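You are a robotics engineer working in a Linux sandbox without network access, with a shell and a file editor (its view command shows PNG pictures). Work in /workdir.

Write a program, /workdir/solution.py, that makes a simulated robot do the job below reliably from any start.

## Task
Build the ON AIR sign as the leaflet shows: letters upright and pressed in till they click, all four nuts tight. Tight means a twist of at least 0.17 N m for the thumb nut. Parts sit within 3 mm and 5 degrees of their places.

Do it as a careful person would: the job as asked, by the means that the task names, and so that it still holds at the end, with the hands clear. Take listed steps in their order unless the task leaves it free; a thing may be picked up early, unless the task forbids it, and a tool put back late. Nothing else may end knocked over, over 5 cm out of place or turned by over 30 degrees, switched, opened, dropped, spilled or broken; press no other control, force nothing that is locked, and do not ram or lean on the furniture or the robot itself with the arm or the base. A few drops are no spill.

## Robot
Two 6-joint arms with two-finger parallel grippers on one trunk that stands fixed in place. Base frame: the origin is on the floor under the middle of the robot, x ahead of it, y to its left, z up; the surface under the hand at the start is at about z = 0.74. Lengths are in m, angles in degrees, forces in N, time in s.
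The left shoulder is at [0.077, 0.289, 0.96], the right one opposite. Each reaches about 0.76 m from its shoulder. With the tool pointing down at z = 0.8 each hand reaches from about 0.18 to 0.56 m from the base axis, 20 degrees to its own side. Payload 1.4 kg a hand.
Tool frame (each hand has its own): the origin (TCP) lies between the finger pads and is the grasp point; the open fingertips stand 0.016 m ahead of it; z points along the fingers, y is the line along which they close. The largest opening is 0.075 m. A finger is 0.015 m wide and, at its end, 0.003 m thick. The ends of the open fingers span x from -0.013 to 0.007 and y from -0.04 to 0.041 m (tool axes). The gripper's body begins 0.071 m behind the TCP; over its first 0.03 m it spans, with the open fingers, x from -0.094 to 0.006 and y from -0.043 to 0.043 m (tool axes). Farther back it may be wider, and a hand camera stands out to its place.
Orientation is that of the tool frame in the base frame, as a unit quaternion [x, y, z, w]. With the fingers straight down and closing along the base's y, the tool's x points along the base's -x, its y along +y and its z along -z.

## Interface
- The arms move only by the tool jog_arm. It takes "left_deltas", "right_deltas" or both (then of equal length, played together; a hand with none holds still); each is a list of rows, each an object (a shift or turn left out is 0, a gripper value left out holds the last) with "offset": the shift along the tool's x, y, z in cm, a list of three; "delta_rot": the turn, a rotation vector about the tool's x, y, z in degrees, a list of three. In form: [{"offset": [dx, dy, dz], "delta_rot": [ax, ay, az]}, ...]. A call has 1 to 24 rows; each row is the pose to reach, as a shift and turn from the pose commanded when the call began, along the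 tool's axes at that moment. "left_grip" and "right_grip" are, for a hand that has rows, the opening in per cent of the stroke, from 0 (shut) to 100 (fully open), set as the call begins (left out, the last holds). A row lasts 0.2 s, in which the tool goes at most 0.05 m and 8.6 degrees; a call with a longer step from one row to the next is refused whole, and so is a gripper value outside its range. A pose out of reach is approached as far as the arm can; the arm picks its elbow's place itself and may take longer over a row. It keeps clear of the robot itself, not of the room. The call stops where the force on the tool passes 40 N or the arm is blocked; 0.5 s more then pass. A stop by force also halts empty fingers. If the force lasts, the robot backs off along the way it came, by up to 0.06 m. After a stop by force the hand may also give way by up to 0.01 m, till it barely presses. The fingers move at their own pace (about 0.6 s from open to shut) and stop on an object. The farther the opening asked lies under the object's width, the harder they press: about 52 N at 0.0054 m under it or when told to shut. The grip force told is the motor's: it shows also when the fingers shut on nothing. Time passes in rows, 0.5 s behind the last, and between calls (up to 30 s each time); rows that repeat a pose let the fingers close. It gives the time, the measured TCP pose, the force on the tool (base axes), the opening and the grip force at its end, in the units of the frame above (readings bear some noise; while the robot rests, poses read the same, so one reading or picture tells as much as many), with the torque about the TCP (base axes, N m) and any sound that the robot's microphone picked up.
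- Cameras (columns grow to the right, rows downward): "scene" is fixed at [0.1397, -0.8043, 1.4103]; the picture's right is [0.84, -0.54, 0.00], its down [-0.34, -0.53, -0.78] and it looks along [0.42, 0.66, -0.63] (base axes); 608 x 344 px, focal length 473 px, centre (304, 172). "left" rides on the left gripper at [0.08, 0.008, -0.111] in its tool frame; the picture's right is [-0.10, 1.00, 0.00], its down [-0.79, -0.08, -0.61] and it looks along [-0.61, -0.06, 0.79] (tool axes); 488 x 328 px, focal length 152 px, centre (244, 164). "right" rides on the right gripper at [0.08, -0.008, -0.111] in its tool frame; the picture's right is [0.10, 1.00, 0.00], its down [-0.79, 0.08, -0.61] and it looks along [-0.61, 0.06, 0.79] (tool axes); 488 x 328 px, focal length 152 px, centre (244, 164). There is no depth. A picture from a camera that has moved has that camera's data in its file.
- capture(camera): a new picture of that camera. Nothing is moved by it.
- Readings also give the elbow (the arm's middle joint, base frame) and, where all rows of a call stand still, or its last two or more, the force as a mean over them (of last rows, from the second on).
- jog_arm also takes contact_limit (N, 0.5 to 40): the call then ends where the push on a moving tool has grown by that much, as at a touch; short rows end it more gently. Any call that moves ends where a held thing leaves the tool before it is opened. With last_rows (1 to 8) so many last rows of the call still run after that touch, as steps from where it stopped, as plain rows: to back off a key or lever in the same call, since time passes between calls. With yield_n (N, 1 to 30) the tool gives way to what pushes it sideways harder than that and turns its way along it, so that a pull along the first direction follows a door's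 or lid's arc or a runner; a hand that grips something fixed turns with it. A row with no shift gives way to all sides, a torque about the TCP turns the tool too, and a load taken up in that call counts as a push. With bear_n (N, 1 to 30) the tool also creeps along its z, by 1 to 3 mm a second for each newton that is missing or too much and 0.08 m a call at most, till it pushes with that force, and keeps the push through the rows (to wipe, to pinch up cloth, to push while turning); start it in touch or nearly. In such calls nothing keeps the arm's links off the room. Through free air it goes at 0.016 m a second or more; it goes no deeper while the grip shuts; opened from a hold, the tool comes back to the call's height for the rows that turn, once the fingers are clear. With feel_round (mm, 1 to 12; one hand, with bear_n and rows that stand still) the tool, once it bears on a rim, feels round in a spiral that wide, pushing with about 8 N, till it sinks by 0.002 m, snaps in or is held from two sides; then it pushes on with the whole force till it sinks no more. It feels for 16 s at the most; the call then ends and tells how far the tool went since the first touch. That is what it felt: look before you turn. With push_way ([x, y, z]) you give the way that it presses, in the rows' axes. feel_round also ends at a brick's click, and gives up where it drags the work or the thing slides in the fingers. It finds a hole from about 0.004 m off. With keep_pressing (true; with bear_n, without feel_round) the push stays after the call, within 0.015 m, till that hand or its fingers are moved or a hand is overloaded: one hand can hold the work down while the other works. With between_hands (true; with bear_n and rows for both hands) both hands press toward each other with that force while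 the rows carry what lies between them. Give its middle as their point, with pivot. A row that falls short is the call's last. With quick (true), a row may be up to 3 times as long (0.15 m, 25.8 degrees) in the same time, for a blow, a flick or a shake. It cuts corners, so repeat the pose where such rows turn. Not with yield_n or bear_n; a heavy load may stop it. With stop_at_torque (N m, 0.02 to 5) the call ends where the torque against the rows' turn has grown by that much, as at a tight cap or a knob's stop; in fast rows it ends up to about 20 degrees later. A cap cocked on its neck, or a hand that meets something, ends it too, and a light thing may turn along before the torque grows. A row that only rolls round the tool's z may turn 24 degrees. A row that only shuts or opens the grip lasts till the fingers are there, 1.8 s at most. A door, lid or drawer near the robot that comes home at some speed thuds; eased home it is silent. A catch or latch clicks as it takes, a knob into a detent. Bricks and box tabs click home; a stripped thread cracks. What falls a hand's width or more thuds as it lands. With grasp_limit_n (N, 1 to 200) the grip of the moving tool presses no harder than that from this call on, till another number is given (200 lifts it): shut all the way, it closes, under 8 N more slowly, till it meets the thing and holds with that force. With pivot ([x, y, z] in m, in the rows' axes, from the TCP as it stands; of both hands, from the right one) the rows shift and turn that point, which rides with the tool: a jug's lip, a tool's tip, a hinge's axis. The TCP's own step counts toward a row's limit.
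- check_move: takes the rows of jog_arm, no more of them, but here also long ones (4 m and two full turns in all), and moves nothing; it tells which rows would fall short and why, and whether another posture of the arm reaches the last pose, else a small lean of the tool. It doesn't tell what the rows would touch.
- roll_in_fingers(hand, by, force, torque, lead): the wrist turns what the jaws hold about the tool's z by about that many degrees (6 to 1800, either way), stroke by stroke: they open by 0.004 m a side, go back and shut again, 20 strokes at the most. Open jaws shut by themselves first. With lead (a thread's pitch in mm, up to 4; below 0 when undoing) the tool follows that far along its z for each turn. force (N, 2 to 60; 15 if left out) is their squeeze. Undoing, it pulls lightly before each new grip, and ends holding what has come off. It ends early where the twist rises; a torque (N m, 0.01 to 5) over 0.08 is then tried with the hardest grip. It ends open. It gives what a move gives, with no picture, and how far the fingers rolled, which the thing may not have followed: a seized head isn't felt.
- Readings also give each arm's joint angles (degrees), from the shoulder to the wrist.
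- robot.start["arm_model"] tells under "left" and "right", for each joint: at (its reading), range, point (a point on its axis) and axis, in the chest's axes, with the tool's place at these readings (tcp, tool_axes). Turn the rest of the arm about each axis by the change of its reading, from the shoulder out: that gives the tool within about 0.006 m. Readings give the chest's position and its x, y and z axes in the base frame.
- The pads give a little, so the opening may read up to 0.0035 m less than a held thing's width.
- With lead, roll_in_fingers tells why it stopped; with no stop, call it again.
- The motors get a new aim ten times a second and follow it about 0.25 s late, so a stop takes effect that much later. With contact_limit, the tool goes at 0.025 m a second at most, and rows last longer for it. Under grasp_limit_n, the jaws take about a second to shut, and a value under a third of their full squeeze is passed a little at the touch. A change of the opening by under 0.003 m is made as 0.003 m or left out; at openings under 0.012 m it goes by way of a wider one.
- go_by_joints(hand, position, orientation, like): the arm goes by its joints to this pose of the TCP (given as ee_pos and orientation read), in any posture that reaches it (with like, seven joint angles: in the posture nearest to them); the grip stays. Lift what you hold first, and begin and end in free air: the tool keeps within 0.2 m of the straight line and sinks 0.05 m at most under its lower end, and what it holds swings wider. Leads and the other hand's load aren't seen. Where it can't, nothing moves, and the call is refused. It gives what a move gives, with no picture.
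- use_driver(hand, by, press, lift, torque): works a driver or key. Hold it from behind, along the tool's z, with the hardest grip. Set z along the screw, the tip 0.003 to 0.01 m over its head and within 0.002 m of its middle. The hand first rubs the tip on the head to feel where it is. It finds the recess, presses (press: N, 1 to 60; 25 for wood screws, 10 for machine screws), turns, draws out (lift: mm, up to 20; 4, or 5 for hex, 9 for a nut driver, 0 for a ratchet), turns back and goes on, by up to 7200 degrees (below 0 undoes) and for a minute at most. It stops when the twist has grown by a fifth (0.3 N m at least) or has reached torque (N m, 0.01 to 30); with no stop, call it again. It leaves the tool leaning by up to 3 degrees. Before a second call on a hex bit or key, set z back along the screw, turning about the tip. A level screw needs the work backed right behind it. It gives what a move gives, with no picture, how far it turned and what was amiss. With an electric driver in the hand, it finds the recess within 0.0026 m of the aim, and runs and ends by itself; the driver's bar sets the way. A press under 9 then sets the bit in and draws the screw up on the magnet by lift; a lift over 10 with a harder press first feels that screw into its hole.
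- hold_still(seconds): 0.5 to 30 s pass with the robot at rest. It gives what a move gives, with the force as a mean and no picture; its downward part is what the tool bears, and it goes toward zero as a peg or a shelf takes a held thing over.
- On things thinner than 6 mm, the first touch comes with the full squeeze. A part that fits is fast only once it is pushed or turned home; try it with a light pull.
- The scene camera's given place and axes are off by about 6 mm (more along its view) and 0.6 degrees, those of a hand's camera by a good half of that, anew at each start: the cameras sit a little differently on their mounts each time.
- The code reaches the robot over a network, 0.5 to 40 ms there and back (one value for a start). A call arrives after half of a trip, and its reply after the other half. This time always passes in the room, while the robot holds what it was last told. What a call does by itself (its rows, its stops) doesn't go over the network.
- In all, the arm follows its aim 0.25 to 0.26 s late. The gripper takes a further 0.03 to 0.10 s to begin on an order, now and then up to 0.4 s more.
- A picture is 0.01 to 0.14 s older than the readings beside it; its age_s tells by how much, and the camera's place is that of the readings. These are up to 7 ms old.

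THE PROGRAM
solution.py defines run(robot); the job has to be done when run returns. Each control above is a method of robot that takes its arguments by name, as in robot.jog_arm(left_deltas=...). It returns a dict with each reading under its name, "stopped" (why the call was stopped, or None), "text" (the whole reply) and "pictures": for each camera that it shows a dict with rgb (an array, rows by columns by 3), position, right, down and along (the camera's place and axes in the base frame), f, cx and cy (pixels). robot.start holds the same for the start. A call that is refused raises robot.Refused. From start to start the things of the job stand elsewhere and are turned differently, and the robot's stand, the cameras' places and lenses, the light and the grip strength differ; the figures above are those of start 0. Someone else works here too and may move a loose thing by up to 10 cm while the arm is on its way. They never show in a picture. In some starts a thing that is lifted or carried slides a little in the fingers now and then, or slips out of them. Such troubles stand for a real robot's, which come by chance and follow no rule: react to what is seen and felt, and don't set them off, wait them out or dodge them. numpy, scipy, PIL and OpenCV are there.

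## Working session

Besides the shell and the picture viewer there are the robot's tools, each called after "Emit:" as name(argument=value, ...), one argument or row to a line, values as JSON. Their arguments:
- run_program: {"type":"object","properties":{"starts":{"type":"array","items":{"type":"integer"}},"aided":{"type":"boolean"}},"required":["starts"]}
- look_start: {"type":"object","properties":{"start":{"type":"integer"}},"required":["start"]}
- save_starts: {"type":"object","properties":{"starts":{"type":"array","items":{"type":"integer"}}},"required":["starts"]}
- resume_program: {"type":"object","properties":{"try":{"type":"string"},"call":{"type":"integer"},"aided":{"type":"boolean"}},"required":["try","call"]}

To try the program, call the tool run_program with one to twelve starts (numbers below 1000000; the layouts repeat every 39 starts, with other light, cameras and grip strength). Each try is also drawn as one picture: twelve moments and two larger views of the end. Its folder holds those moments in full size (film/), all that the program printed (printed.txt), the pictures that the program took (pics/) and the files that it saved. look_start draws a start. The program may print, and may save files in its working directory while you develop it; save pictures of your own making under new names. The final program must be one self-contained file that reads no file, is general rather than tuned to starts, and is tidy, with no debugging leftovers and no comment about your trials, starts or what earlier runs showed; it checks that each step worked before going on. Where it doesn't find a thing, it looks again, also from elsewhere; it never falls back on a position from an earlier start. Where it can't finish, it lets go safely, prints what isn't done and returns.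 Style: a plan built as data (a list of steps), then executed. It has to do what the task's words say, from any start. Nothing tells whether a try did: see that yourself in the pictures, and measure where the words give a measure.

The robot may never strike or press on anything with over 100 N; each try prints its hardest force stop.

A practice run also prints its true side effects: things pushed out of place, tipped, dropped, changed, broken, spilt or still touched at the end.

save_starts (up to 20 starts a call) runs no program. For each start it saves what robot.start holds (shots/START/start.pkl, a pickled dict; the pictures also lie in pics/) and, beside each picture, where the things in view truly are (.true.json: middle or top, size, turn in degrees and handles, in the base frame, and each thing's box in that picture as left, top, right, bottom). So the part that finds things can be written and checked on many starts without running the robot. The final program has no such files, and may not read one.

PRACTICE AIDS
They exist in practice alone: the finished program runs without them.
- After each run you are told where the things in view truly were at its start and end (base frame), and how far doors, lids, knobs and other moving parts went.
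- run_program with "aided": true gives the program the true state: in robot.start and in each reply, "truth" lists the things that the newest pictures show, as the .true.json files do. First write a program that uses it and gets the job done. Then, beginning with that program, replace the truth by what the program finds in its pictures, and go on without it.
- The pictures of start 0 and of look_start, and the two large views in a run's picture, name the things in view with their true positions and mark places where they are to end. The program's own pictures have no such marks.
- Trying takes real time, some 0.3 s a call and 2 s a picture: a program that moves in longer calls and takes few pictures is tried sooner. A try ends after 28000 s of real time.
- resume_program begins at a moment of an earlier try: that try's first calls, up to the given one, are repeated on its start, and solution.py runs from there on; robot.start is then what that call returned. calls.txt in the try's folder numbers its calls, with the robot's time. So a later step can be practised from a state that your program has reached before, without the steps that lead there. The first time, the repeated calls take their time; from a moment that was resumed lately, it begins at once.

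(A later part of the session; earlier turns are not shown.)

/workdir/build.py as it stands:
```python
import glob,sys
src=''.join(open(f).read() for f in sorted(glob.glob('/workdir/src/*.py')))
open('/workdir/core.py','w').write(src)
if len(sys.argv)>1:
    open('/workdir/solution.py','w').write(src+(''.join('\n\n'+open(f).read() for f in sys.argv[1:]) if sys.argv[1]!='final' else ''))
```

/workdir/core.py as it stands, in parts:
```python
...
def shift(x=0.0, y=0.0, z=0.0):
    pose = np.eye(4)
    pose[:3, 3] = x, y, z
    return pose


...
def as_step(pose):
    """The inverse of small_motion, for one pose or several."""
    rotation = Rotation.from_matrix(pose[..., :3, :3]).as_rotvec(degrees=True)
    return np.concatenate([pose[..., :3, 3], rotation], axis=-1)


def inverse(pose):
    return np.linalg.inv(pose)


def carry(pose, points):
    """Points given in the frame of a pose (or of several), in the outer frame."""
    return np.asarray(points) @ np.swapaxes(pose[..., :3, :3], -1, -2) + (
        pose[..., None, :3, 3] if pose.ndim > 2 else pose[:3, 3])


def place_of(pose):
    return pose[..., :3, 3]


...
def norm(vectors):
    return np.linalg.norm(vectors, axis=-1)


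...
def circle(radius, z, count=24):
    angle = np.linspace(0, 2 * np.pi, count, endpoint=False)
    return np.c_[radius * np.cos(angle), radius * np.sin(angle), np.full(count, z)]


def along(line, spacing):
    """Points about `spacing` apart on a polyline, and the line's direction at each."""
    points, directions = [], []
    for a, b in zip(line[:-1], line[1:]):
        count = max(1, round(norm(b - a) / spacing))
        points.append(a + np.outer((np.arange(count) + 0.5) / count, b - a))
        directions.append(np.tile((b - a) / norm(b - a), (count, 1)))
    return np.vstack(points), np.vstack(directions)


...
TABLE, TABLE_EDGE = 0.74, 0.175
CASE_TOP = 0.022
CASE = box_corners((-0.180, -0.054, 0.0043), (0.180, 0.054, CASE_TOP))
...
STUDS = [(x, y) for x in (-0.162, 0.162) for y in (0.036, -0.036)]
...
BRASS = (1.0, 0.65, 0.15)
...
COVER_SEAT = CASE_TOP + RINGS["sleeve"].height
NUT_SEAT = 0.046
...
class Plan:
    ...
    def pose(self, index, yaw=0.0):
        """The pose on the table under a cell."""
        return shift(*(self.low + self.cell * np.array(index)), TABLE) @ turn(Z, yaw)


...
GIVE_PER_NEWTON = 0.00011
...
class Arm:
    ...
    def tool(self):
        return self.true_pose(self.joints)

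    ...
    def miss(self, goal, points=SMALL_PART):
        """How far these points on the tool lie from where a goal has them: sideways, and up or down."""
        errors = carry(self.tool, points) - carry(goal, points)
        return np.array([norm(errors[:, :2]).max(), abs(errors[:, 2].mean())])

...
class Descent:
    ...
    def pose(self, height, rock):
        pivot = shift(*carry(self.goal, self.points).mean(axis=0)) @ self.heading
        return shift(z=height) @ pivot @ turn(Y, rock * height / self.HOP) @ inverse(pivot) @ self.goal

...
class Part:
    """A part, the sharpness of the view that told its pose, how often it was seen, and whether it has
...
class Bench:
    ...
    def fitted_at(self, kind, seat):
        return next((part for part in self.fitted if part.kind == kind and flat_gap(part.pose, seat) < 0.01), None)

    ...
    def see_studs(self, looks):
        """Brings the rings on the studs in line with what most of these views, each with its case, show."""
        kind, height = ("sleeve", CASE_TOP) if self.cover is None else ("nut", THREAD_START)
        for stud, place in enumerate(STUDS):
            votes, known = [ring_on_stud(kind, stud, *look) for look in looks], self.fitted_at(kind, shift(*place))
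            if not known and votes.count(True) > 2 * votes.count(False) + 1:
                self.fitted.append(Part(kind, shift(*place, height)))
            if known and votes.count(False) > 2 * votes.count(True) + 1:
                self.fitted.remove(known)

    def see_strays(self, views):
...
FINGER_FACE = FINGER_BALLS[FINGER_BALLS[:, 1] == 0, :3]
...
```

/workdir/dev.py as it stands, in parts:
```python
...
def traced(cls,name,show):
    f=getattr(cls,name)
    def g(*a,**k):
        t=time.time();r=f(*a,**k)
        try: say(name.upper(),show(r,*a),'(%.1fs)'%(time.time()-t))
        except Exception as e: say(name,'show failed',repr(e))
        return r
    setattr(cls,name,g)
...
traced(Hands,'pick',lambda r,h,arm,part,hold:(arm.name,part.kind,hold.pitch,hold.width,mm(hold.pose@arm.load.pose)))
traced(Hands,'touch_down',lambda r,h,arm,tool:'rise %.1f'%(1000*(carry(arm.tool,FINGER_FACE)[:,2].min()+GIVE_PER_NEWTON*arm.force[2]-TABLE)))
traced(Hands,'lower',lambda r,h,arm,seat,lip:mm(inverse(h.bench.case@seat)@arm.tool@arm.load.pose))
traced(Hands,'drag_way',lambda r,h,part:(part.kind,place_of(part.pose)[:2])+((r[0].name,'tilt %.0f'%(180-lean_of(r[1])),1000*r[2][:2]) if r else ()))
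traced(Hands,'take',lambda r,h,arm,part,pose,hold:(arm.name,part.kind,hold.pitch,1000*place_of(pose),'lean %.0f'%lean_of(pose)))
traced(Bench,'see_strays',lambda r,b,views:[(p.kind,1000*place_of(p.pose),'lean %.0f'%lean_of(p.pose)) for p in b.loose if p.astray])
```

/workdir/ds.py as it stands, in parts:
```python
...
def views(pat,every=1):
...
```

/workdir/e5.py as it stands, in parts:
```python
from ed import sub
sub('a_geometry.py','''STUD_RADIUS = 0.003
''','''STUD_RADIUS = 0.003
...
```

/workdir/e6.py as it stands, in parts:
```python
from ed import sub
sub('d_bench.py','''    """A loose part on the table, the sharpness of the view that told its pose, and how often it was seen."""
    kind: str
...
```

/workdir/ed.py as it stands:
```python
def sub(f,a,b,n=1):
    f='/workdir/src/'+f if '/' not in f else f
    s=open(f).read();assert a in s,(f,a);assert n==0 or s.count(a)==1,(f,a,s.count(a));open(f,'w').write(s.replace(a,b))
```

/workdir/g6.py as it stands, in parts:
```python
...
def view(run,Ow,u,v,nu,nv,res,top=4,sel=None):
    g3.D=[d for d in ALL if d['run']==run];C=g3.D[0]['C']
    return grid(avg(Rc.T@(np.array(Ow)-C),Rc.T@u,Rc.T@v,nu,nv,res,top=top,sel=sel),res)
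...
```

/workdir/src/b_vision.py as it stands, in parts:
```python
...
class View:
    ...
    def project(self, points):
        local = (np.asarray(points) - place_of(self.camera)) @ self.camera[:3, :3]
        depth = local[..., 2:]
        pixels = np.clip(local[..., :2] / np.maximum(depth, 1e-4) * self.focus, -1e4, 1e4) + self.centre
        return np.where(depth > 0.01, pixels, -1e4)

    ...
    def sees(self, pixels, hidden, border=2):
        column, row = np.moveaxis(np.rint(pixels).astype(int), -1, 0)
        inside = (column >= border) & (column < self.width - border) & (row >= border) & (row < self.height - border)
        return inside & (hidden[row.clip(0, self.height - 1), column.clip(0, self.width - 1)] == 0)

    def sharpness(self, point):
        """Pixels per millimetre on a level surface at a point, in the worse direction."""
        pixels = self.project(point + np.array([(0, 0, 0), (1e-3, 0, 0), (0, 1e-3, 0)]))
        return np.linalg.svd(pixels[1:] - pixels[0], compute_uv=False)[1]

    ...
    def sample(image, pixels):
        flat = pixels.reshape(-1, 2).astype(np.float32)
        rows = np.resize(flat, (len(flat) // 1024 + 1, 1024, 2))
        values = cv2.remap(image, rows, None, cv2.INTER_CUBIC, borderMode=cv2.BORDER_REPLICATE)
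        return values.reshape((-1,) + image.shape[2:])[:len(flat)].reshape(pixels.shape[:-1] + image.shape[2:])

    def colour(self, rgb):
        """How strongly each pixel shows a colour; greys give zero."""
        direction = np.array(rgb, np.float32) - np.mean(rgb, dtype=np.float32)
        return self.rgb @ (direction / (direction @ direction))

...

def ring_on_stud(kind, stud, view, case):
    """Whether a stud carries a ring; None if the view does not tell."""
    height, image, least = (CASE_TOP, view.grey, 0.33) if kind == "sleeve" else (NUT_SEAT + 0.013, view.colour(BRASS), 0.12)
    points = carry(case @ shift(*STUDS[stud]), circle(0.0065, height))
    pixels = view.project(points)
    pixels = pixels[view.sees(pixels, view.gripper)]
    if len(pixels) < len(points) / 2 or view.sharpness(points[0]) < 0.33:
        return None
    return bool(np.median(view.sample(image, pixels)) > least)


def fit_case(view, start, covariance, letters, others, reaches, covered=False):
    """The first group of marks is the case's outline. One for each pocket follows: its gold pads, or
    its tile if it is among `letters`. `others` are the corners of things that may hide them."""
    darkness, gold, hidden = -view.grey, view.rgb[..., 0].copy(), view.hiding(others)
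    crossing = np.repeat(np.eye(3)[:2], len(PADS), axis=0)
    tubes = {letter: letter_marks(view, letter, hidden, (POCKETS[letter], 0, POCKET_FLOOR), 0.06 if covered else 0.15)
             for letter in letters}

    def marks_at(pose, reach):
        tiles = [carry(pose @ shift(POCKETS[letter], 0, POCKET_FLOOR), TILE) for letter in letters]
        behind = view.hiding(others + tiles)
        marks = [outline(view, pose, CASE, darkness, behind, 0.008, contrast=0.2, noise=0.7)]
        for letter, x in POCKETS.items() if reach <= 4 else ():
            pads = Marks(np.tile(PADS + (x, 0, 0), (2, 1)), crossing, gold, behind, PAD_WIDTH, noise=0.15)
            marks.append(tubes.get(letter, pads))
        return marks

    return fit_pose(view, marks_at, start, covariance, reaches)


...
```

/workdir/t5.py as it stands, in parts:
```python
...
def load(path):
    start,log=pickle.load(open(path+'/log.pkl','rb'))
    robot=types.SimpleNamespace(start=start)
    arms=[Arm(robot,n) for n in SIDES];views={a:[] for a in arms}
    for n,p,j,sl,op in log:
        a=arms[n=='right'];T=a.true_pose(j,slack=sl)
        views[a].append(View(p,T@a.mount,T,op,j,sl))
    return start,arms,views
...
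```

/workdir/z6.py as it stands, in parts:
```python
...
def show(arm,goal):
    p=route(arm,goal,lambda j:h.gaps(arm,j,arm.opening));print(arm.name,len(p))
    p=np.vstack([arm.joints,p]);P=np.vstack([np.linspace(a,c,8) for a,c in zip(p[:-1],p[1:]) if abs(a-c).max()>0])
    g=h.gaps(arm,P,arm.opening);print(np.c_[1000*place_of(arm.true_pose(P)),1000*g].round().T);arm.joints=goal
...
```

```bash
cd /workdir && python3 - <<'EOF'
from ed import sub
s=open('src/b_vision.py').read()
a=s.index('def ring_on_stud');b=s.index('def fit_case')
s=s[:a]+'''def ring_on_stud(kind, stud, view, case):
    """Whether a stud carries a ring, judged where its top would stand out from the case; None if the
    view does not tell."""
    height, image = (COVER_SEAT, view.grey) if kind == "sleeve" else (NUT_SEAT + 0.013, view.colour(BRASS))
    top, ground = (carry(shift(*STUDS[stud]), circle(*ring)) for ring in ((0.0065, height), (0.014, CASE_TOP)))
    eye = carry(inverse(case), place_of(view.camera))
    behind = eye + (top - eye) * (CASE_TOP - eye[2]) / (height - eye[2])
    top = top[(np.abs(behind[:, :2]) < CASE[-1, :2] - 0.001).all(axis=1) | (kind == "nut")]
    top, ground = (pixels[view.sees(pixels, view.gripper)] for pixels in (view.project(carry(case, ring)) for ring in (top, ground)))
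    if min(len(top), len(ground)) < 8 or view.sharpness(carry(case, (*STUDS[stud], height))) < 0.33:
        return None
    return bool(np.percentile(view.sample(image, top), 30) - np.percentile(view.sample(image, ground), 30) > 0.15)


'''+s[b:]
open('src/b_vision.py','w').write(s)
EOF
python3 build.py; cat > z29.py <<'EOF'
from ds import *
import collections,sys,warnings
warnings.simplefilter('error')
R=collections.Counter()
for run,k,h,arm,v,T in views(sys.argv[1]):
    if h.step==0 or arm.load: continue
    kind='sleeve' if h.step<10 else 'nut' if h.step>10 else None
    if not kind: continue
    for i,xy in enumerate(STUDS):
        r=ring_on_stud(kind,i,v,h.bench.case)
        tr=sum(n==kind and norm(p[:2]-carry(h.bench.case,(*xy,0))[:2])<.012 for n,p,t in T)
        R[kind,tr,r]+=1
        if r is not None and r!=bool(tr): print(run,k,i,kind,tr,r)
print(R)
EOF
python3 z29.py '054_*'
```

```text
054_start8 111 1 nut 1 False
054_start8 123 1 nut 1 False
054_start8 135 1 nut 1 False
054_start8 148 1 nut 1 False
Counter({('sleeve', np.int64(0), None): 963, ('nut', np.int64(0), None): 303, ('nut', np.int64(1), None): 284, ('sleeve', np.int64(1), None): 278, ('sleeve', np.int64(0), False): 253, ('nut', np.int64(0), False): 141, ('sleeve', np.int64(1), True): 81, ('nut', np.int64(1), True): 80, ('sleeve', np.int64(2), None): 37, ('sleeve', np.int64(2), True): 12, ('nut', np.int64(1), False): 4})Exception ignored in: <_io.FileIO name='/workdir/runs/054_start2/ck/s1.pkl' mode='rb' closefd=True>
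Traceback (most recent call last):
  File "/workdir/rp.py", line 7, in state
    def state(run,tag): return U(open(f'/workdir/runs/{run}/ck/{tag}.pkl','rb')).load()[1]
ResourceWarning: unclosed file <_io.BufferedReader name='/workdir/runs/054_start2/ck/s1.pkl'>
Exception ignored in: <_io.FileIO name='/workdir/shots/2/pics/000_scene.true.json' mode='rb' closefd=True>
Traceback (most recent call last):
  File "/workdir/lay.py", line 5, in layout
    for t in json.load(open(f'/workdir/shots/{s}/pics/000_{c}.true.json'))['things']:
ResourceWarning: unclosed file <_io.TextIOWrapper name='/workdir/shots/2/pics/000_scene.true.json' mode='r' encoding='UTF-8'>
Exception ignored in: <_io.FileIO name='/workdir/shots/2/pics/000_left.true.json' mode='rb' closefd=True>
Traceback (most recent call last):
  File "/workdir/lay.py", line 5, in layout
    for t in json.load(open(f'/workdir/shots/{s}/pics/000_{c}.true.json'))['things']:
ResourceWarning: unclosed file <_io.TextIOWrapper name='/workdir/shots/2/pics/000_left.true.json' mode='r' encoding='UTF-8'>
Exception ignored in: <_io.FileIO name='/workdir/shots/2/pics/000_right.true.json' mode='rb' closefd=True>
Traceback (most recent call last):
  File "/workdir/lay.py", line 5, in layout
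    for t in json.load(open(f'/workdir/shots/{s}/pics/000_{c}.true.json'))['things']:
ResourceWarning: unclosed file <_io.TextIOWrapper name='/workdir/shots/2/pics/000_right.true.json' mode='r' encoding='UTF-8'>
Exception ignored in: <_io.FileIO name='/workdir/runs/054_start2/ck/1.pkl' mode='rb' closefd=True>
Traceback (most recent call last):
  File "/workdir/rp.py", line 7, in state
    def state(run,tag): return U(open(f'/workdir/runs/{run}/ck/{tag}.pkl','rb')).load()[1]
ResourceWarning: unclosed file <_io.BufferedReader name='/workdir/runs/054_start2/ck/1.pkl'>
Exception ignored in: <_io.FileIO name='/workdir/runs/054_start2/ck/2.pkl' mode='rb' closefd=True>
Traceback (most recent call last):
  File "/workdir/rp.py", line 7, in state
    def state(run,tag): return U(open(f'/workdir/runs/{run}/ck/{tag}.pkl','rb')).load()[1]
ResourceWarning: unclosed file <_io.BufferedReader name='/workdir/runs/054_start2/ck/2.pkl'>
Exception ignored in: <_io.FileIO name='/workdir/runs/054_start2/ck/3.pkl' mode='rb' closefd=True>
Traceback (most recent call last):
  File "/workdir/rp.py", line 7, in state
    def state(run,tag): return U(open(f'/workdir/runs/{run}/ck/{tag}.pkl','rb')).load()[1]
ResourceWarning: unclosed file <_io.BufferedReader name='/workdir/runs/054_start2/ck/3.pkl'>
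Exception ignored in: <_io.FileIO name='/workdir/runs/054_start2/ck/4.pkl' mode='rb' closefd=True>
Traceback (most recent call last):
  File "/workdir/rp.py", line 7, in state
    def state(run,tag): return U(open(f'/workdir/runs/{run}/ck/{tag}.pkl','rb')).load()[1]
ResourceWarning: unclosed file <_io.BufferedReader name='/workdir/runs/054_start2/ck/4.pkl'>
Exception ignored in: <_io.FileIO name='/workdir/runs/054_start2/ck/5.pkl' mode='rb' closefd=True>
Traceback (most recent call last):
  File "/workdir/rp.py", line 7, in state
    def state(run,tag): return U(open(f'/workdir/runs/{run}/ck/{tag}.pkl','rb')).load()[1]
ResourceWarning: unclosed file <_io.BufferedReader name='/workdir/runs/054_start2/ck/5.pkl'>
Exception ignored in: <_io.FileIO name='/workdir/runs/054_start2/ck/6.pkl' mode='rb' closefd=True>
Traceback (most recent call last):
  File "/workdir/rp.py", line 7, in state
    def state(run,tag): return U(open(f'/workdir/runs/{run}/ck/{tag}.pkl','rb')).load()[1]
ResourceWarning: unclosed file <_io.BufferedReader name='/workdir/runs/054_start2/ck/6.pkl'>
Exception ignored in: <_io.FileIO name='/workdir/runs/054_start2/ck/7.pkl' mode='rb' closefd=True>
Traceback (most recent call last):
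  File "/workdir/rp.py", line 7, in state
    def state(run,tag): return U(open(f'/workdir/runs/{run}/ck/{tag}.pkl','rb')).load()[1]
ResourceWarning: unclosed file <_io.BufferedReader name='/workdir/runs/054_start2/ck/7.pkl'>
Exception ignored in: <_io.FileIO name='/workdir/runs/054_start2/ck/8.pkl' mode='rb' closefd=True>
Traceback (most recent call last):
  File "/workdir/rp.py", line 7, in state
    def state(run,tag): return U(open(f'/workdir/runs/{run}/ck/{tag}.pkl','rb')).load()[1]
ResourceWarning: unclosed file <_io.BufferedReader name='/workdir/runs/054_start2/ck/8.pkl'>
Exception ignored in: <_io.FileIO name='/workdir/runs/054_start2/ck/9.pkl' mode='rb' closefd=True>
Traceback (most recent call last):
  File "/workdir/rp.py", line 7, in state
    def state(run,tag): return U(open(f'/workdir/runs/{run}/ck/{tag}.pkl','rb')).load()[1]
ResourceWarning: unclosed file <_io.BufferedReader name='/workdir/runs/054_start2/ck/9.pkl'>
Exception ignored in: <_io.FileIO name='/workdir/runs/054_start2/ck/10.pkl' mode='rb' closefd=True>
Traceback (most recent call last):
  File "/workdir/rp.py", line 7, in state
    def state(run,tag): return U(open(f'/workdir/runs/{run}/ck/{tag}.pkl','rb')).load()[1]
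ResourceWarning: unclosed file <_io.BufferedReader name='/workdir/runs/054_start2/ck/10.pkl'>
Exception ignored in: <_io.FileIO name='/workdir/runs/054_start2/ck/11.pkl' mode='rb' closefd=True>
Traceback (most recent call last):
  File "/workdir/rp.py", line 7, in state
    def state(run,tag): return U(open(f'/workdir/runs/{run}/ck/{tag}.pkl','rb')).load()[1]
ResourceWarning: unclosed file <_io.BufferedReader name='/workdir/runs/054_start2/ck/11.pkl'>
Exception ignored in: <_io.FileIO name='/workdir/runs/054_start2/ck/12.pkl' mode='rb' closefd=True>
Traceback (most recent call last):
  File "/workdir/rp.py", line 7, in state
    def state(run,tag): return U(open(f'/workdir/runs/{run}/ck/{tag}.pkl','rb')).load()[1]
ResourceWarning: unclosed file <_io.BufferedReader name='/workdir/runs/054_start2/ck/12.pkl'>
Exception ignored in: <_io.FileIO name='/workdir/runs/054_start2/ck/13.pkl' mode='rb' closefd=True>
Traceback (most recent call last):
  File "/workdir/rp.py", line 7, in state
    def state(run,tag): return U(open(f'/workdir/runs/{run}/ck/{tag}.pkl','rb')).load()[1]
ResourceWarning: unclosed file <_io.BufferedReader name='/workdir/runs/054_start2/ck/13.pkl'>
Exception ignored in: <_io.FileIO name='/workdir/runs/054_start2/ck/14.pkl' mode='rb' closefd=True>
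Traceback (most recent call last):
  File "/workdir/rp.py", line 7, in state
    def state(run,tag): return U(open(f'/workdir/runs/{run}/ck/{tag}.pkl','rb')).load()[1]
ResourceWarning: unclosed file <_io.BufferedReader name='/workdir/runs/054_start2/ck/14.pkl'>
Exception ignored in: <_io.FileIO name='/workdir/runs/054_start2/ck/15.pkl' mode='rb' closefd=True>
Traceback (most recent call last):
  File "/workdir/rp.py", line 7, in state
    def state(run,tag): return U(open(f'/workdir/runs/{run}/ck/{tag}.pkl','rb')).load()[1]
ResourceWarning: unclosed file <_io.BufferedReader name='/workdir/runs/054_start2/ck/15.pkl'>
Exception ignored in: <_io.FileIO name='/workdir/runs/054_start2/ck/16.pkl' mode='rb' closefd=True>
Traceback (most recent call last):
  File "/workdir/rp.py", line 7, in state
    def state(run,tag): return U(open(f'/workdir/runs/{run}/ck/{tag}.pkl','rb')).load()[1]
ResourceWarning: unclosed file <_io.BufferedReader name='/workdir/runs/054_start2/ck/16.pkl'>
Exception ignored in: <_io.FileIO name='/workdir/runs/054_start2/ck/17.pkl' mode='rb' closefd=True>
Traceback (most recent call last):
  File "/workdir/rp.py", line 7, in state
    def state(run,tag): return U(open(f'/workdir/runs/{run}/ck/{tag}.pkl','rb')).load()[1]
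ResourceWarning: unclosed file <_io.BufferedReader name='/workdir/runs/054_start2/ck/17.pkl'>
Exception ignored in: <_io.FileIO name='/workdir/runs/054_start2/ck/18.pkl' mode='rb' closefd=True>
Traceback (most recent call last):
  File "/workdir/rp.py", line 7, in state
    def state(run,tag): return U(open(f'/workdir/runs/{run}/ck/{tag}.pkl','rb')).load()[1]
ResourceWarning: unclosed file <_io.BufferedReader name='/workdir/runs/054_start2/ck/18.pkl'>
Exception ignored in: <_io.FileIO name='/workdir/runs/054_start2/ck/19.pkl' mode='rb' closefd=True>
Traceback (most recent call last):
  File "/workdir/rp.py", line 7, in state
    def state(run,tag): return U(open(f'/workdir/runs/{run}/ck/{tag}.pkl','rb')).load()[1]
ResourceWarning: unclosed file <_io.BufferedReader name='/workdir/runs/054_start2/ck/19.pkl'>
Exception ignored in: <_io.FileIO name='/workdir/runs/054_start2/ck/20.pkl' mode='rb' closefd=True>
Traceback (most recent call last):
  File "/workdir/rp.py", line 7, in state
    def state(run,tag): return U(open(f'/workdir/runs/{run}/ck/{tag}.pkl','rb')).load()[1]
ResourceWarning: unclosed file <_io.BufferedReader name='/workdir/runs/054_start2/ck/20.pkl'>
Exception ignored in: <_io.FileIO name='/workdir/runs/054_start2/ck/21.pkl' mode='rb' closefd=True>
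Traceback (most recent call last):
  File "/workdir/rp.py", line 7, in state
    def state(run,tag): return U(open(f'/workdir/runs/{run}/ck/{tag}.pkl','rb')).load()[1]
ResourceWarning: unclosed file <_io.BufferedReader name='/workdir/runs/054_start2/ck/21.pkl'>
Exception ignored in: <_io.FileIO name='/workdir/runs/054_start2/ck/22.pkl' mode='rb' closefd=True>
Traceback (most recent call last):
  File "/workdir/rp.py", line 7, in state
    def state(run,tag): return U(open(f'/workdir/runs/{run}/ck/{tag}.pkl','rb')).load()[1]
ResourceWarning: unclosed file <_io.BufferedReader name='/workdir/runs/054_start2/ck/22.pkl'>
Exception ignored in: <_io.FileIO name='/workdir/runs/054_start2/ck/23.pkl' mode='rb' closefd=True>
Traceback (most recent call last):
  File "/workdir/rp.py", line 7, in state
    def state(run,tag): return U(open(f'/workdir/runs/{run}/ck/{tag}.pkl','rb')).load()[1]
ResourceWarning: unclosed file <_io.BufferedReader name='/workdir/runs/054_start2/ck/23.pkl'>
Exception ignored in: <_io.FileIO name='/workdir/runs/054_start2/ck/24.pkl' mode='rb' closefd=True>
Traceback (most recent call last):
  File "/workdir/rp.py", line 7, in state
    def state(run,tag): return U(open(f'/workdir/runs/{run}/ck/{tag}.pkl','rb')).load()[1]
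ResourceWarning: unclosed file <_io.BufferedReader name='/workdir/runs/054_start2/ck/24.pkl'>
Exception ignored in: <_io.FileIO name='/workdir/runs/054_start2/ck/25.pkl' mode='rb' closefd=True>
Traceback (most recent call last):
  File "/workdir/rp.py", line 7, in state
    def state(run,tag): return U(open(f'/workdir/runs/{run}/ck/{tag}.pkl','rb')).load()[1]
ResourceWarning: unclosed file <_io.BufferedReader name='/workdir/runs/054_start2/ck/25.pkl'>
Exception ignored in: <_io.FileIO name='/workdir/runs/054_start2/ck/26.pkl' mode='rb' closefd=True>
Traceback (most recent call last):
  File "/workdir/rp.py", line 7, in state
    def state(run,tag): return U(open(f'/workdir/runs/{run}/ck/{tag}.pkl','rb')).load()[1]
ResourceWarning: unclosed file <_io.BufferedReader name='/workdir/runs/054_start2/ck/26.pkl'>
Exception ignored in: <_io.FileIO name='/workdir/runs/054_start2/ck/27.pkl' mode='rb' closefd=True>
Traceback (most recent call last):
  File "/workdir/rp.py", line 7, in state
    def state(run,tag): return U(open(f'/workdir/runs/{run}/ck/{tag}.pkl','rb')).load()[1]
ResourceWarning: unclosed file <_io.BufferedReader name='/workdir/runs/054_start2/ck/27.pkl'>
Exception ignored in: <_io.FileIO name='/workdir/runs/054_start2/ck/28.pkl' mode='rb' closefd=True>
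Traceback (most recent call last):
  File "/workdir/rp.py", line 7, in state
    def state(run,tag): return U(open(f'/workdir/runs/{run}/ck/{tag}.pkl','rb')).load()[1]
ResourceWarning: unclosed file <_io.BufferedReader name='/workdir/runs/054_start2/ck/28.pkl'>
Exception ignored in: <_io.FileIO name='/workdir/runs/054_start2/ck/29.pkl' mode='rb' closefd=True>
Traceback (most recent call last):
  File "/workdir/rp.py", line 7, in state
    def state(run,tag): return U(open(f'/workdir/runs/{run}/ck/{tag}.pkl','rb')).load()[1]
ResourceWarning: unclosed file <_io.BufferedReader name='/workdir/runs/054_start2/ck/29.pkl'>
Exception ignored in: <_io.FileIO name='/workdir/runs/054_start2/ck/30.pkl' mode='rb' closefd=True>
Traceback (most recent call last):
  File "/workdir/rp.py", line 7, in state
    def state(run,tag): return U(open(f'/workdir/runs/{run}/ck/{tag}.pkl','rb')).load()[1]
ResourceWarning: unclosed file <_io.BufferedReader name='/workdir/runs/054_start2/ck/30.pkl'>
Exception ignored in: <_io.FileIO name='/workdir/runs/054_start2/ck/31.pkl' mode='rb' closefd=True>
Traceback (most recent call last):
  File "/workdir/rp.py", line 7, in state
    def state(run,tag): return U(open(f'/workdir/runs/{run}/ck/{tag}.pkl','rb')).load()[1]
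ResourceWarning: unclosed file <_io.BufferedReader name='/workdir/runs/054_start2/ck/31.pkl'>
Exception ignored in: <_io.FileIO name='/workdir/runs/054_start2/ck/32.pkl' mode='rb' closefd=True>
Traceback (most recent call last):
  File "/workdir/rp.py", line 7, in state
    def state(run,tag): return U(open(f'/workdir/runs/{run}/ck/{tag}.pkl','rb')).load()[1]
ResourceWarning: unclosed file <_io.BufferedReader name='/workdir/runs/054_start2/ck/32.pkl'>
Exception ignored in: <_io.FileIO name='/workdir/runs/054_start2/ck/33.pkl' mode='rb' closefd=True>
Traceback (most recent call last):
  File "/workdir/rp.py", line 7, in state
    def state(run,tag): return U(open(f'/workdir/runs/{run}/ck/{tag}.pkl','rb')).load()[1]
ResourceWarning: unclosed file <_io.BufferedReader name='/workdir/runs/054_start2/ck/33.pkl'>
Exception ignored in: <_io.FileIO name='/workdir/runs/054_start2/ck/34.pkl' mode='rb' closefd=True>
Traceback (most recent call last):
  File "/workdir/rp.py", line 7, in state
    def state(run,tag): return U(open(f'/workdir/runs/{run}/ck/{tag}.pkl','rb')).load()[1]
ResourceWarning: unclosed file <_io.BufferedReader name='/workdir/runs/054_start2/ck/34.pkl'>
Exception ignored in: <_io.FileIO name='/workdir/runs/054_start2/ck/35.pkl' mode='rb' closefd=True>
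Traceback (most recent call last):
  File "/workdir/rp.py", line 7, in state
    def state(run,tag): return U(open(f'/workdir/runs/{run}/ck/{tag}.pkl','rb')).load()[1]
ResourceWarning: unclosed file <_io.BufferedReader name='/workdir/runs/054_start2/ck/35.pkl'>
Exception ignored in: <_io.FileIO name='/workdir/runs/054_start2/ck/36.pkl' mode='rb' closefd=True>
Traceback (most recent call last):
  File "/workdir/rp.py", line 7, in state
    def state(run,tag): return U(open(f'/workdir/runs/{run}/ck/{tag}.pkl','rb')).load()[1]
ResourceWarning: unclosed file <_io.BufferedReader name='/workdir/runs/054_start2/ck/36.pkl'>
Exception ignored in: <_io.FileIO name='/workdir/runs/054_start2/ck/37.pkl' mode='rb' closefd=True>
Traceback (most recent call last):
  File "/workdir/rp.py", line 7, in state
    def state(run,tag): return U(open(f'/workdir/runs/{run}/ck/{tag}.pkl','rb')).load()[1]
< truncated lines 205-5879 >
...)[1]
ResourceWarning: unclosed file <_io.BufferedReader name='/workdir/runs/054_start9/ck/116.pkl'>
Exception ignored in: <_io.FileIO name='/workdir/runs/054_start9/ck/117.pkl' mode='rb' closefd=True>
Traceback (most recent call last):
  File "/workdir/rp.py", line 7, in state
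    def state(run,tag): return U(open(f'/workdir/runs/{run}/ck/{tag}.pkl','rb')).load()[1]
ResourceWarning: unclosed file <_io.BufferedReader name='/workdir/runs/054_start9/ck/117.pkl'>
Exception ignored in: <_io.FileIO name='/workdir/runs/054_start9/ck/118.pkl' mode='rb' closefd=True>
Traceback (most recent call last):
  File "/workdir/rp.py", line 7, in state
    def state(run,tag): return U(open(f'/workdir/runs/{run}/ck/{tag}.pkl','rb')).load()[1]
ResourceWarning: unclosed file <_io.BufferedReader name='/workdir/runs/054_start9/ck/118.pkl'>
Exception ignored in: <_io.FileIO name='/workdir/runs/054_start9/ck/119.pkl' mode='rb' closefd=True>
Traceback (most recent call last):
  File "/workdir/rp.py", line 7, in state
    def state(run,tag): return U(open(f'/workdir/runs/{run}/ck/{tag}.pkl','rb')).load()[1]
ResourceWarning: unclosed file <_io.BufferedReader name='/workdir/runs/054_start9/ck/119.pkl'>
Exception ignored in: <_io.FileIO name='/workdir/runs/054_start9/ck/120.pkl' mode='rb' closefd=True>
Traceback (most recent call last):
  File "/workdir/rp.py", line 7, in state
    def state(run,tag): return U(open(f'/workdir/runs/{run}/ck/{tag}.pkl','rb')).load()[1]
ResourceWarning: unclosed file <_io.BufferedReader name='/workdir/runs/054_start9/ck/120.pkl'>
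Exception ignored in: <_io.FileIO name='/workdir/runs/054_start9/ck/121.pkl' mode='rb' closefd=True>
Traceback (most recent call last):
  File "/workdir/rp.py", line 7, in state
    def state(run,tag): return U(open(f'/workdir/runs/{run}/ck/{tag}.pkl','rb')).load()[1]
ResourceWarning: unclosed file <_io.BufferedReader name='/workdir/runs/054_start9/ck/121.pkl'>
Exception ignored in: <_io.FileIO name='/workdir/runs/054_start9/ck/122.pkl' mode='rb' closefd=True>
Traceback (most recent call last):
  File "/workdir/rp.py", line 7, in state
    def state(run,tag): return U(open(f'/workdir/runs/{run}/ck/{tag}.pkl','rb')).load()[1]
ResourceWarning: unclosed file <_io.BufferedReader name='/workdir/runs/054_start9/ck/122.pkl'>
Exception ignored in: <_io.FileIO name='/workdir/runs/054_start9/ck/123.pkl' mode='rb' closefd=True>
Traceback (most recent call last):
  File "/workdir/rp.py", line 7, in state
    def state(run,tag): return U(open(f'/workdir/runs/{run}/ck/{tag}.pkl','rb')).load()[1]
ResourceWarning: unclosed file <_io.BufferedReader name='/workdir/runs/054_start9/ck/123.pkl'>
Exception ignored in: <_io.FileIO name='/workdir/runs/054_start9/ck/124.pkl' mode='rb' closefd=True>
Traceback (most recent call last):
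  File "/workdir/rp.py", line 7, in state
    def state(run,tag): return U(open(f'/workdir/runs/{run}/ck/{tag}.pkl','rb')).load()[1]
ResourceWarning: unclosed file <_io.BufferedReader name='/workdir/runs/054_start9/ck/124.pkl'>
Exception ignored in: <_io.FileIO name='/workdir/runs/054_start9/ck/125.pkl' mode='rb' closefd=True>
Traceback (most recent call last):
  File "/workdir/rp.py", line 7, in state
    def state(run,tag): return U(open(f'/workdir/runs/{run}/ck/{tag}.pkl','rb')).load()[1]
ResourceWarning: unclosed file <_io.BufferedReader name='/workdir/runs/054_start9/ck/125.pkl'>
Exception ignored in: <_io.FileIO name='/workdir/runs/054_start9/ck/126.pkl' mode='rb' closefd=True>
Traceback (most recent call last):
  File "/workdir/rp.py", line 7, in state
    def state(run,tag): return U(open(f'/workdir/runs/{run}/ck/{tag}.pkl','rb')).load()[1]
ResourceWarning: unclosed file <_io.BufferedReader name='/workdir/runs/054_start9/ck/126.pkl'>
Exception ignored in: <_io.FileIO name='/workdir/runs/054_start9/ck/127.pkl' mode='rb' closefd=True>
Traceback (most recent call last):
  File "/workdir/rp.py", line 7, in state
    def state(run,tag): return U(open(f'/workdir/runs/{run}/ck/{tag}.pkl','rb')).load()[1]
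ResourceWarning: unclosed file <_io.BufferedReader name='/workdir/runs/054_start9/ck/127.pkl'>
Exception ignored in: <_io.FileIO name='/workdir/runs/054_start9/ck/128.pkl' mode='rb' closefd=True>
Traceback (most recent call last):
  File "/workdir/rp.py", line 7, in state
    def state(run,tag): return U(open(f'/workdir/runs/{run}/ck/{tag}.pkl','rb')).load()[1]
ResourceWarning: unclosed file <_io.BufferedReader name='/workdir/runs/054_start9/ck/128.pkl'>
Exception ignored in: <_io.FileIO name='/workdir/runs/054_start9/ck/129.pkl' mode='rb' closefd=True>
Traceback (most recent call last):
  File "/workdir/rp.py", line 7, in state
    def state(run,tag): return U(open(f'/workdir/runs/{run}/ck/{tag}.pkl','rb')).load()[1]
ResourceWarning: unclosed file <_io.BufferedReader name='/workdir/runs/054_start9/ck/129.pkl'>
Exception ignored in: <_io.FileIO name='/workdir/runs/054_start9/ck/130.pkl' mode='rb' closefd=True>
Traceback (most recent call last):
  File "/workdir/rp.py", line 7, in state
    def state(run,tag): return U(open(f'/workdir/runs/{run}/ck/{tag}.pkl','rb')).load()[1]
ResourceWarning: unclosed file <_io.BufferedReader name='/workdir/runs/054_start9/ck/130.pkl'>
Exception ignored in: <_io.FileIO name='/workdir/runs/054_start9/ck/131.pkl' mode='rb' closefd=True>
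Traceback (most recent call last):
  File "/workdir/rp.py", line 7, in state
    def state(run,tag): return U(open(f'/workdir/runs/{run}/ck/{tag}.pkl','rb')).load()[1]
ResourceWarning: unclosed file <_io.BufferedReader name='/workdir/runs/054_start9/ck/131.pkl'>
Exception ignored in: <_io.FileIO name='/workdir/runs/054_start9/ck/132.pkl' mode='rb' closefd=True>
Traceback (most recent call last):
  File "/workdir/rp.py", line 7, in state
    def state(run,tag): return U(open(f'/workdir/runs/{run}/ck/{tag}.pkl','rb')).load()[1]
ResourceWarning: unclosed file <_io.BufferedReader name='/workdir/runs/054_start9/ck/132.pkl'>
Exception ignored in: <_io.FileIO name='/workdir/runs/054_start9/ck/133.pkl' mode='rb' closefd=True>
Traceback (most recent call last):
  File "/workdir/rp.py", line 7, in state
    def state(run,tag): return U(open(f'/workdir/runs/{run}/ck/{tag}.pkl','rb')).load()[1]
ResourceWarning: unclosed file <_io.BufferedReader name='/workdir/runs/054_start9/ck/133.pkl'>
Exception ignored in: <_io.FileIO name='/workdir/runs/054_start9/ck/134.pkl' mode='rb' closefd=True>
Traceback (most recent call last):
  File "/workdir/rp.py", line 7, in state
    def state(run,tag): return U(open(f'/workdir/runs/{run}/ck/{tag}.pkl','rb')).load()[1]
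ResourceWarning: unclosed file <_io.BufferedReader name='/workdir/runs/054_start9/ck/134.pkl'>
Exception ignored in: <_io.FileIO name='/workdir/runs/054_start9/ck/135.pkl' mode='rb' closefd=True>
Traceback (most recent call last):
  File "/workdir/rp.py", line 7, in state
    def state(run,tag): return U(open(f'/workdir/runs/{run}/ck/{tag}.pkl','rb')).load()[1]
ResourceWarning: unclosed file <_io.BufferedReader name='/workdir/runs/054_start9/ck/135.pkl'>
Exception ignored in: <_io.FileIO name='/workdir/runs/054_start9/ck/136.pkl' mode='rb' closefd=True>
Traceback (most recent call last):
  File "/workdir/rp.py", line 7, in state
    def state(run,tag): return U(open(f'/workdir/runs/{run}/ck/{tag}.pkl','rb')).load()[1]
ResourceWarning: unclosed file <_io.BufferedReader name='/workdir/runs/054_start9/ck/136.pkl'>
Exception ignored in: <_io.FileIO name='/workdir/runs/054_start9/ck/137.pkl' mode='rb' closefd=True>
Traceback (most recent call last):
  File "/workdir/rp.py", line 7, in state
    def state(run,tag): return U(open(f'/workdir/runs/{run}/ck/{tag}.pkl','rb')).load()[1]
ResourceWarning: unclosed file <_io.BufferedReader name='/workdir/runs/054_start9/ck/137.pkl'>
Exception ignored in: <_io.FileIO name='/workdir/runs/054_start9/ck/138.pkl' mode='rb' closefd=True>
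Traceback (most recent call last):
  File "/workdir/rp.py", line 7, in state
    def state(run,tag): return U(open(f'/workdir/runs/{run}/ck/{tag}.pkl','rb')).load()[1]
ResourceWarning: unclosed file <_io.BufferedReader name='/workdir/runs/054_start9/ck/138.pkl'>
Exception ignored in: <_io.FileIO name='/workdir/runs/054_start9/ck/139.pkl' mode='rb' closefd=True>
Traceback (most recent call last):
  File "/workdir/rp.py", line 7, in state
    def state(run,tag): return U(open(f'/workdir/runs/{run}/ck/{tag}.pkl','rb')).load()[1]
ResourceWarning: unclosed file <_io.BufferedReader name='/workdir/runs/054_start9/ck/139.pkl'>
Exception ignored in: <_io.FileIO name='/workdir/runs/054_start9/ck/140.pkl' mode='rb' closefd=True>
Traceback (most recent call last):
  File "/workdir/rp.py", line 7, in state
    def state(run,tag): return U(open(f'/workdir/runs/{run}/ck/{tag}.pkl','rb')).load()[1]
ResourceWarning: unclosed file <_io.BufferedReader name='/workdir/runs/054_start9/ck/140.pkl'>
Exception ignored in: <_io.FileIO name='/workdir/runs/054_start9/ck/141.pkl' mode='rb' closefd=True>
Traceback (most recent call last):
  File "/workdir/rp.py", line 7, in state
    def state(run,tag): return U(open(f'/workdir/runs/{run}/ck/{tag}.pkl','rb')).load()[1]
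ResourceWarning: unclosed file <_io.BufferedReader name='/workdir/runs/054_start9/ck/141.pkl'>
Exception ignored in: <_io.FileIO name='/workdir/runs/054_start9/ck/142.pkl' mode='rb' closefd=True>
Traceback (most recent call last):
  File "/workdir/rp.py", line 7, in state
    def state(run,tag): return U(open(f'/workdir/runs/{run}/ck/{tag}.pkl','rb')).load()[1]
ResourceWarning: unclosed file <_io.BufferedReader name='/workdir/runs/054_start9/ck/142.pkl'>
Exception ignored in: <_io.FileIO name='/workdir/runs/054_start9/ck/143.pkl' mode='rb' closefd=True>
Traceback (most recent call last):
  File "/workdir/rp.py", line 7, in state
    def state(run,tag): return U(open(f'/workdir/runs/{run}/ck/{tag}.pkl','rb')).load()[1]
ResourceWarning: unclosed file <_io.BufferedReader name='/workdir/runs/054_start9/ck/143.pkl'>
Exception ignored in: <_io.FileIO name='/workdir/runs/054_start9/ck/144.pkl' mode='rb' closefd=True>
Traceback (most recent call last):
  File "/workdir/rp.py", line 7, in state
    def state(run,tag): return U(open(f'/workdir/runs/{run}/ck/{tag}.pkl','rb')).load()[1]
ResourceWarning: unclosed file <_io.BufferedReader name='/workdir/runs/054_start9/ck/144.pkl'>
Exception ignored in: <_io.FileIO name='/workdir/runs/054_start9/ck/145.pkl' mode='rb' closefd=True>
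Traceback (most recent call last):
  File "/workdir/rp.py", line 7, in state
    def state(run,tag): return U(open(f'/workdir/runs/{run}/ck/{tag}.pkl','rb')).load()[1]
ResourceWarning: unclosed file <_io.BufferedReader name='/workdir/runs/054_start9/ck/145.pkl'>
Exception ignored in: <_io.FileIO name='/workdir/runs/054_start9/ck/146.pkl' mode='rb' closefd=True>
Traceback (most recent call last):
  File "/workdir/rp.py", line 7, in state
    def state(run,tag): return U(open(f'/workdir/runs/{run}/ck/{tag}.pkl','rb')).load()[1]
ResourceWarning: unclosed file <_io.BufferedReader name='/workdir/runs/054_start9/ck/146.pkl'>
Exception ignored in: <_io.FileIO name='/workdir/runs/054_start9/ck/147.pkl' mode='rb' closefd=True>
Traceback (most recent call last):
  File "/workdir/rp.py", line 7, in state
    def state(run,tag): return U(open(f'/workdir/runs/{run}/ck/{tag}.pkl','rb')).load()[1]
ResourceWarning: unclosed file <_io.BufferedReader name='/workdir/runs/054_start9/ck/147.pkl'>
Exception ignored in: <_io.FileIO name='/workdir/runs/054_start9/ck/148.pkl' mode='rb' closefd=True>
Traceback (most recent call last):
  File "/workdir/rp.py", line 7, in state
    def state(run,tag): return U(open(f'/workdir/runs/{run}/ck/{tag}.pkl','rb')).load()[1]
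ResourceWarning: unclosed file <_io.BufferedReader name='/workdir/runs/054_start9/ck/148.pkl'>
Exception ignored in: <_io.FileIO name='/workdir/runs/054_start9/ck/149.pkl' mode='rb' closefd=True>
Traceback (most recent call last):
  File "/workdir/rp.py", line 7, in state
    def state(run,tag): return U(open(f'/workdir/runs/{run}/ck/{tag}.pkl','rb')).load()[1]
ResourceWarning: unclosed file <_io.BufferedReader name='/workdir/runs/054_start9/ck/149.pkl'>
Exception ignored in: <_io.FileIO name='/workdir/runs/054_start9/ck/150.pkl' mode='rb' closefd=True>
Traceback (most recent call last):
  File "/workdir/rp.py", line 7, in state
    def state(run,tag): return U(open(f'/workdir/runs/{run}/ck/{tag}.pkl','rb')).load()[1]
ResourceWarning: unclosed file <_io.BufferedReader name='/workdir/runs/054_start9/ck/150.pkl'>
Exception ignored in: <_io.FileIO name='/workdir/runs/054_start9/ck/151.pkl' mode='rb' closefd=True>
Traceback (most recent call last):
  File "/workdir/rp.py", line 7, in state
    def state(run,tag): return U(open(f'/workdir/runs/{run}/ck/{tag}.pkl','rb')).load()[1]
ResourceWarning: unclosed file <_io.BufferedReader name='/workdir/runs/054_start9/ck/151.pkl'>
Exception ignored in: <_io.FileIO name='/workdir/runs/054_start9/ck/152.pkl' mode='rb' closefd=True>
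Traceback (most recent call last):
  File "/workdir/rp.py", line 7, in state
    def state(run,tag): return U(open(f'/workdir/runs/{run}/ck/{tag}.pkl','rb')).load()[1]
ResourceWarning: unclosed file <_io.BufferedReader name='/workdir/runs/054_start9/ck/152.pkl'>
Exception ignored in: <_io.FileIO name='/workdir/runs/054_start9/ck/153.pkl' mode='rb' closefd=True>
Traceback (most recent call last):
  File "/workdir/rp.py", line 7, in state
    def state(run,tag): return U(open(f'/workdir/runs/{run}/ck/{tag}.pkl','rb')).load()[1]
ResourceWarning: unclosed file <_io.BufferedReader name='/workdir/runs/054_start9/ck/153.pkl'>
Exception ignored in: <_io.FileIO name='/workdir/runs/054_start9/ck/154.pkl' mode='rb' closefd=True>
Traceback (most recent call last):
  File "/workdir/rp.py", line 7, in state
    def state(run,tag): return U(open(f'/workdir/runs/{run}/ck/{tag}.pkl','rb')).load()[1]
ResourceWarning: unclosed file <_io.BufferedReader name='/workdir/runs/054_start9/ck/154.pkl'>
Exception ignored in: <_io.FileIO name='/workdir/runs/054_start9/ck/155.pkl' mode='rb' closefd=True>
Traceback (most recent call last):
  File "/workdir/rp.py", line 7, in state
    def state(run,tag): return U(open(f'/workdir/runs/{run}/ck/{tag}.pkl','rb')).load()[1]
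ResourceWarning: unclosed file <_io.BufferedReader name='/workdir/runs/054_start9/ck/155.pkl'>
Exception ignored in: <_io.FileIO name='/workdir/runs/054_start9/ck/156.pkl' mode='rb' closefd=True>
Traceback (most recent call last):
  File "/workdir/rp.py", line 7, in state
    def state(run,tag): return U(open(f'/workdir/runs/{run}/ck/{tag}.pkl','rb')).load()[1]
ResourceWarning: unclosed file <_io.BufferedReader name='/workdir/runs/054_start9/ck/156.pkl'>
```

```bash
cd /workdir && sed -i "s/warnings.simplefilter('error')//" z29.py && python3 - <<'EOF'
from ed import sub
sub('d_bench.py','''        """Brings the rings on the studs in line with what most of these views, each with its case, show."""''','''        """Notes the rings on the studs that most of these views, each with its case, show."""''')
sub('d_bench.py','''            votes, known = [ring_on_stud(kind, stud, *look) for look in looks], self.fitted_at(kind, shift(*place))
            if not known and votes.count(True) > 2 * votes.count(False) + 1:
                self.fitted.append(Part(kind, shift(*place, height)))
            if known and votes.count(False) > 2 * votes.count(True) + 1:
                self.fitted.remove(known)
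''','''            votes = [ring_on_stud(kind, stud, *look) for look in looks]
            if votes.count(True) > 2 * votes.count(False) + 1 and not self.fitted_at(kind, shift(*place)):
                self.fitted.append(Part(kind, shift(*place, height)))
''')
sub('a_geometry.py','''np.tile((b - a) / norm(b - a), (count, 1))''','''np.tile((b - a) / (norm(b - a) + 1e-12), (count, 1))''')
s=open('xr.py').read()
s=s.replace('''traced(Hands,'touch_down',lambda r,h,arm,tool:'rise %.1f'%(1000*(carry(arm.tool,FINGER_FACE)[:,2].min()+GIVE_PER_NEWTON*arm.force[2]-TABLE)))
''','''def _touch(r,d,*a):
    arm=d.arm;m=inverse(d.goal)@arm.tool;e=1000*(carry(arm.tool,d.points)-carry(d.goal,d.points)).mean(0)
    return '%s %s h %.1f toolxy %s yaw %.1f rock %.1f elbow %.0f'%(arm.name,arm.load and arm.load.kind,1000*r,e[:2]@arm.tool[:2,:2],as_step(m)[5],d.rock,arm.joints[2])
traced(Descent,'touch',_touch)
traced(Descent,'alight',lambda r,d,tol,height=0.0:(r,1000*d.arm.miss(d.pose(height,d.rock),d.points)))
''')
s=s.replace("traced(Hands,'take',lambda r,h,arm,part,pose,hold:(arm.name,","traced(Hands,'take',lambda r,h,d,part,pose,hold:(d.arm.name,")
open('xr.py','w').write(s)
EOF
python3 build.py dev.py xc.py xr.py xs.py && python3 -c "
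import ast;ast.parse(open('solution.py').read())" && python3 -m pyflakes core.py 2>&1 | tail -5
```

```text
python3.13: No module named pyflakes
```

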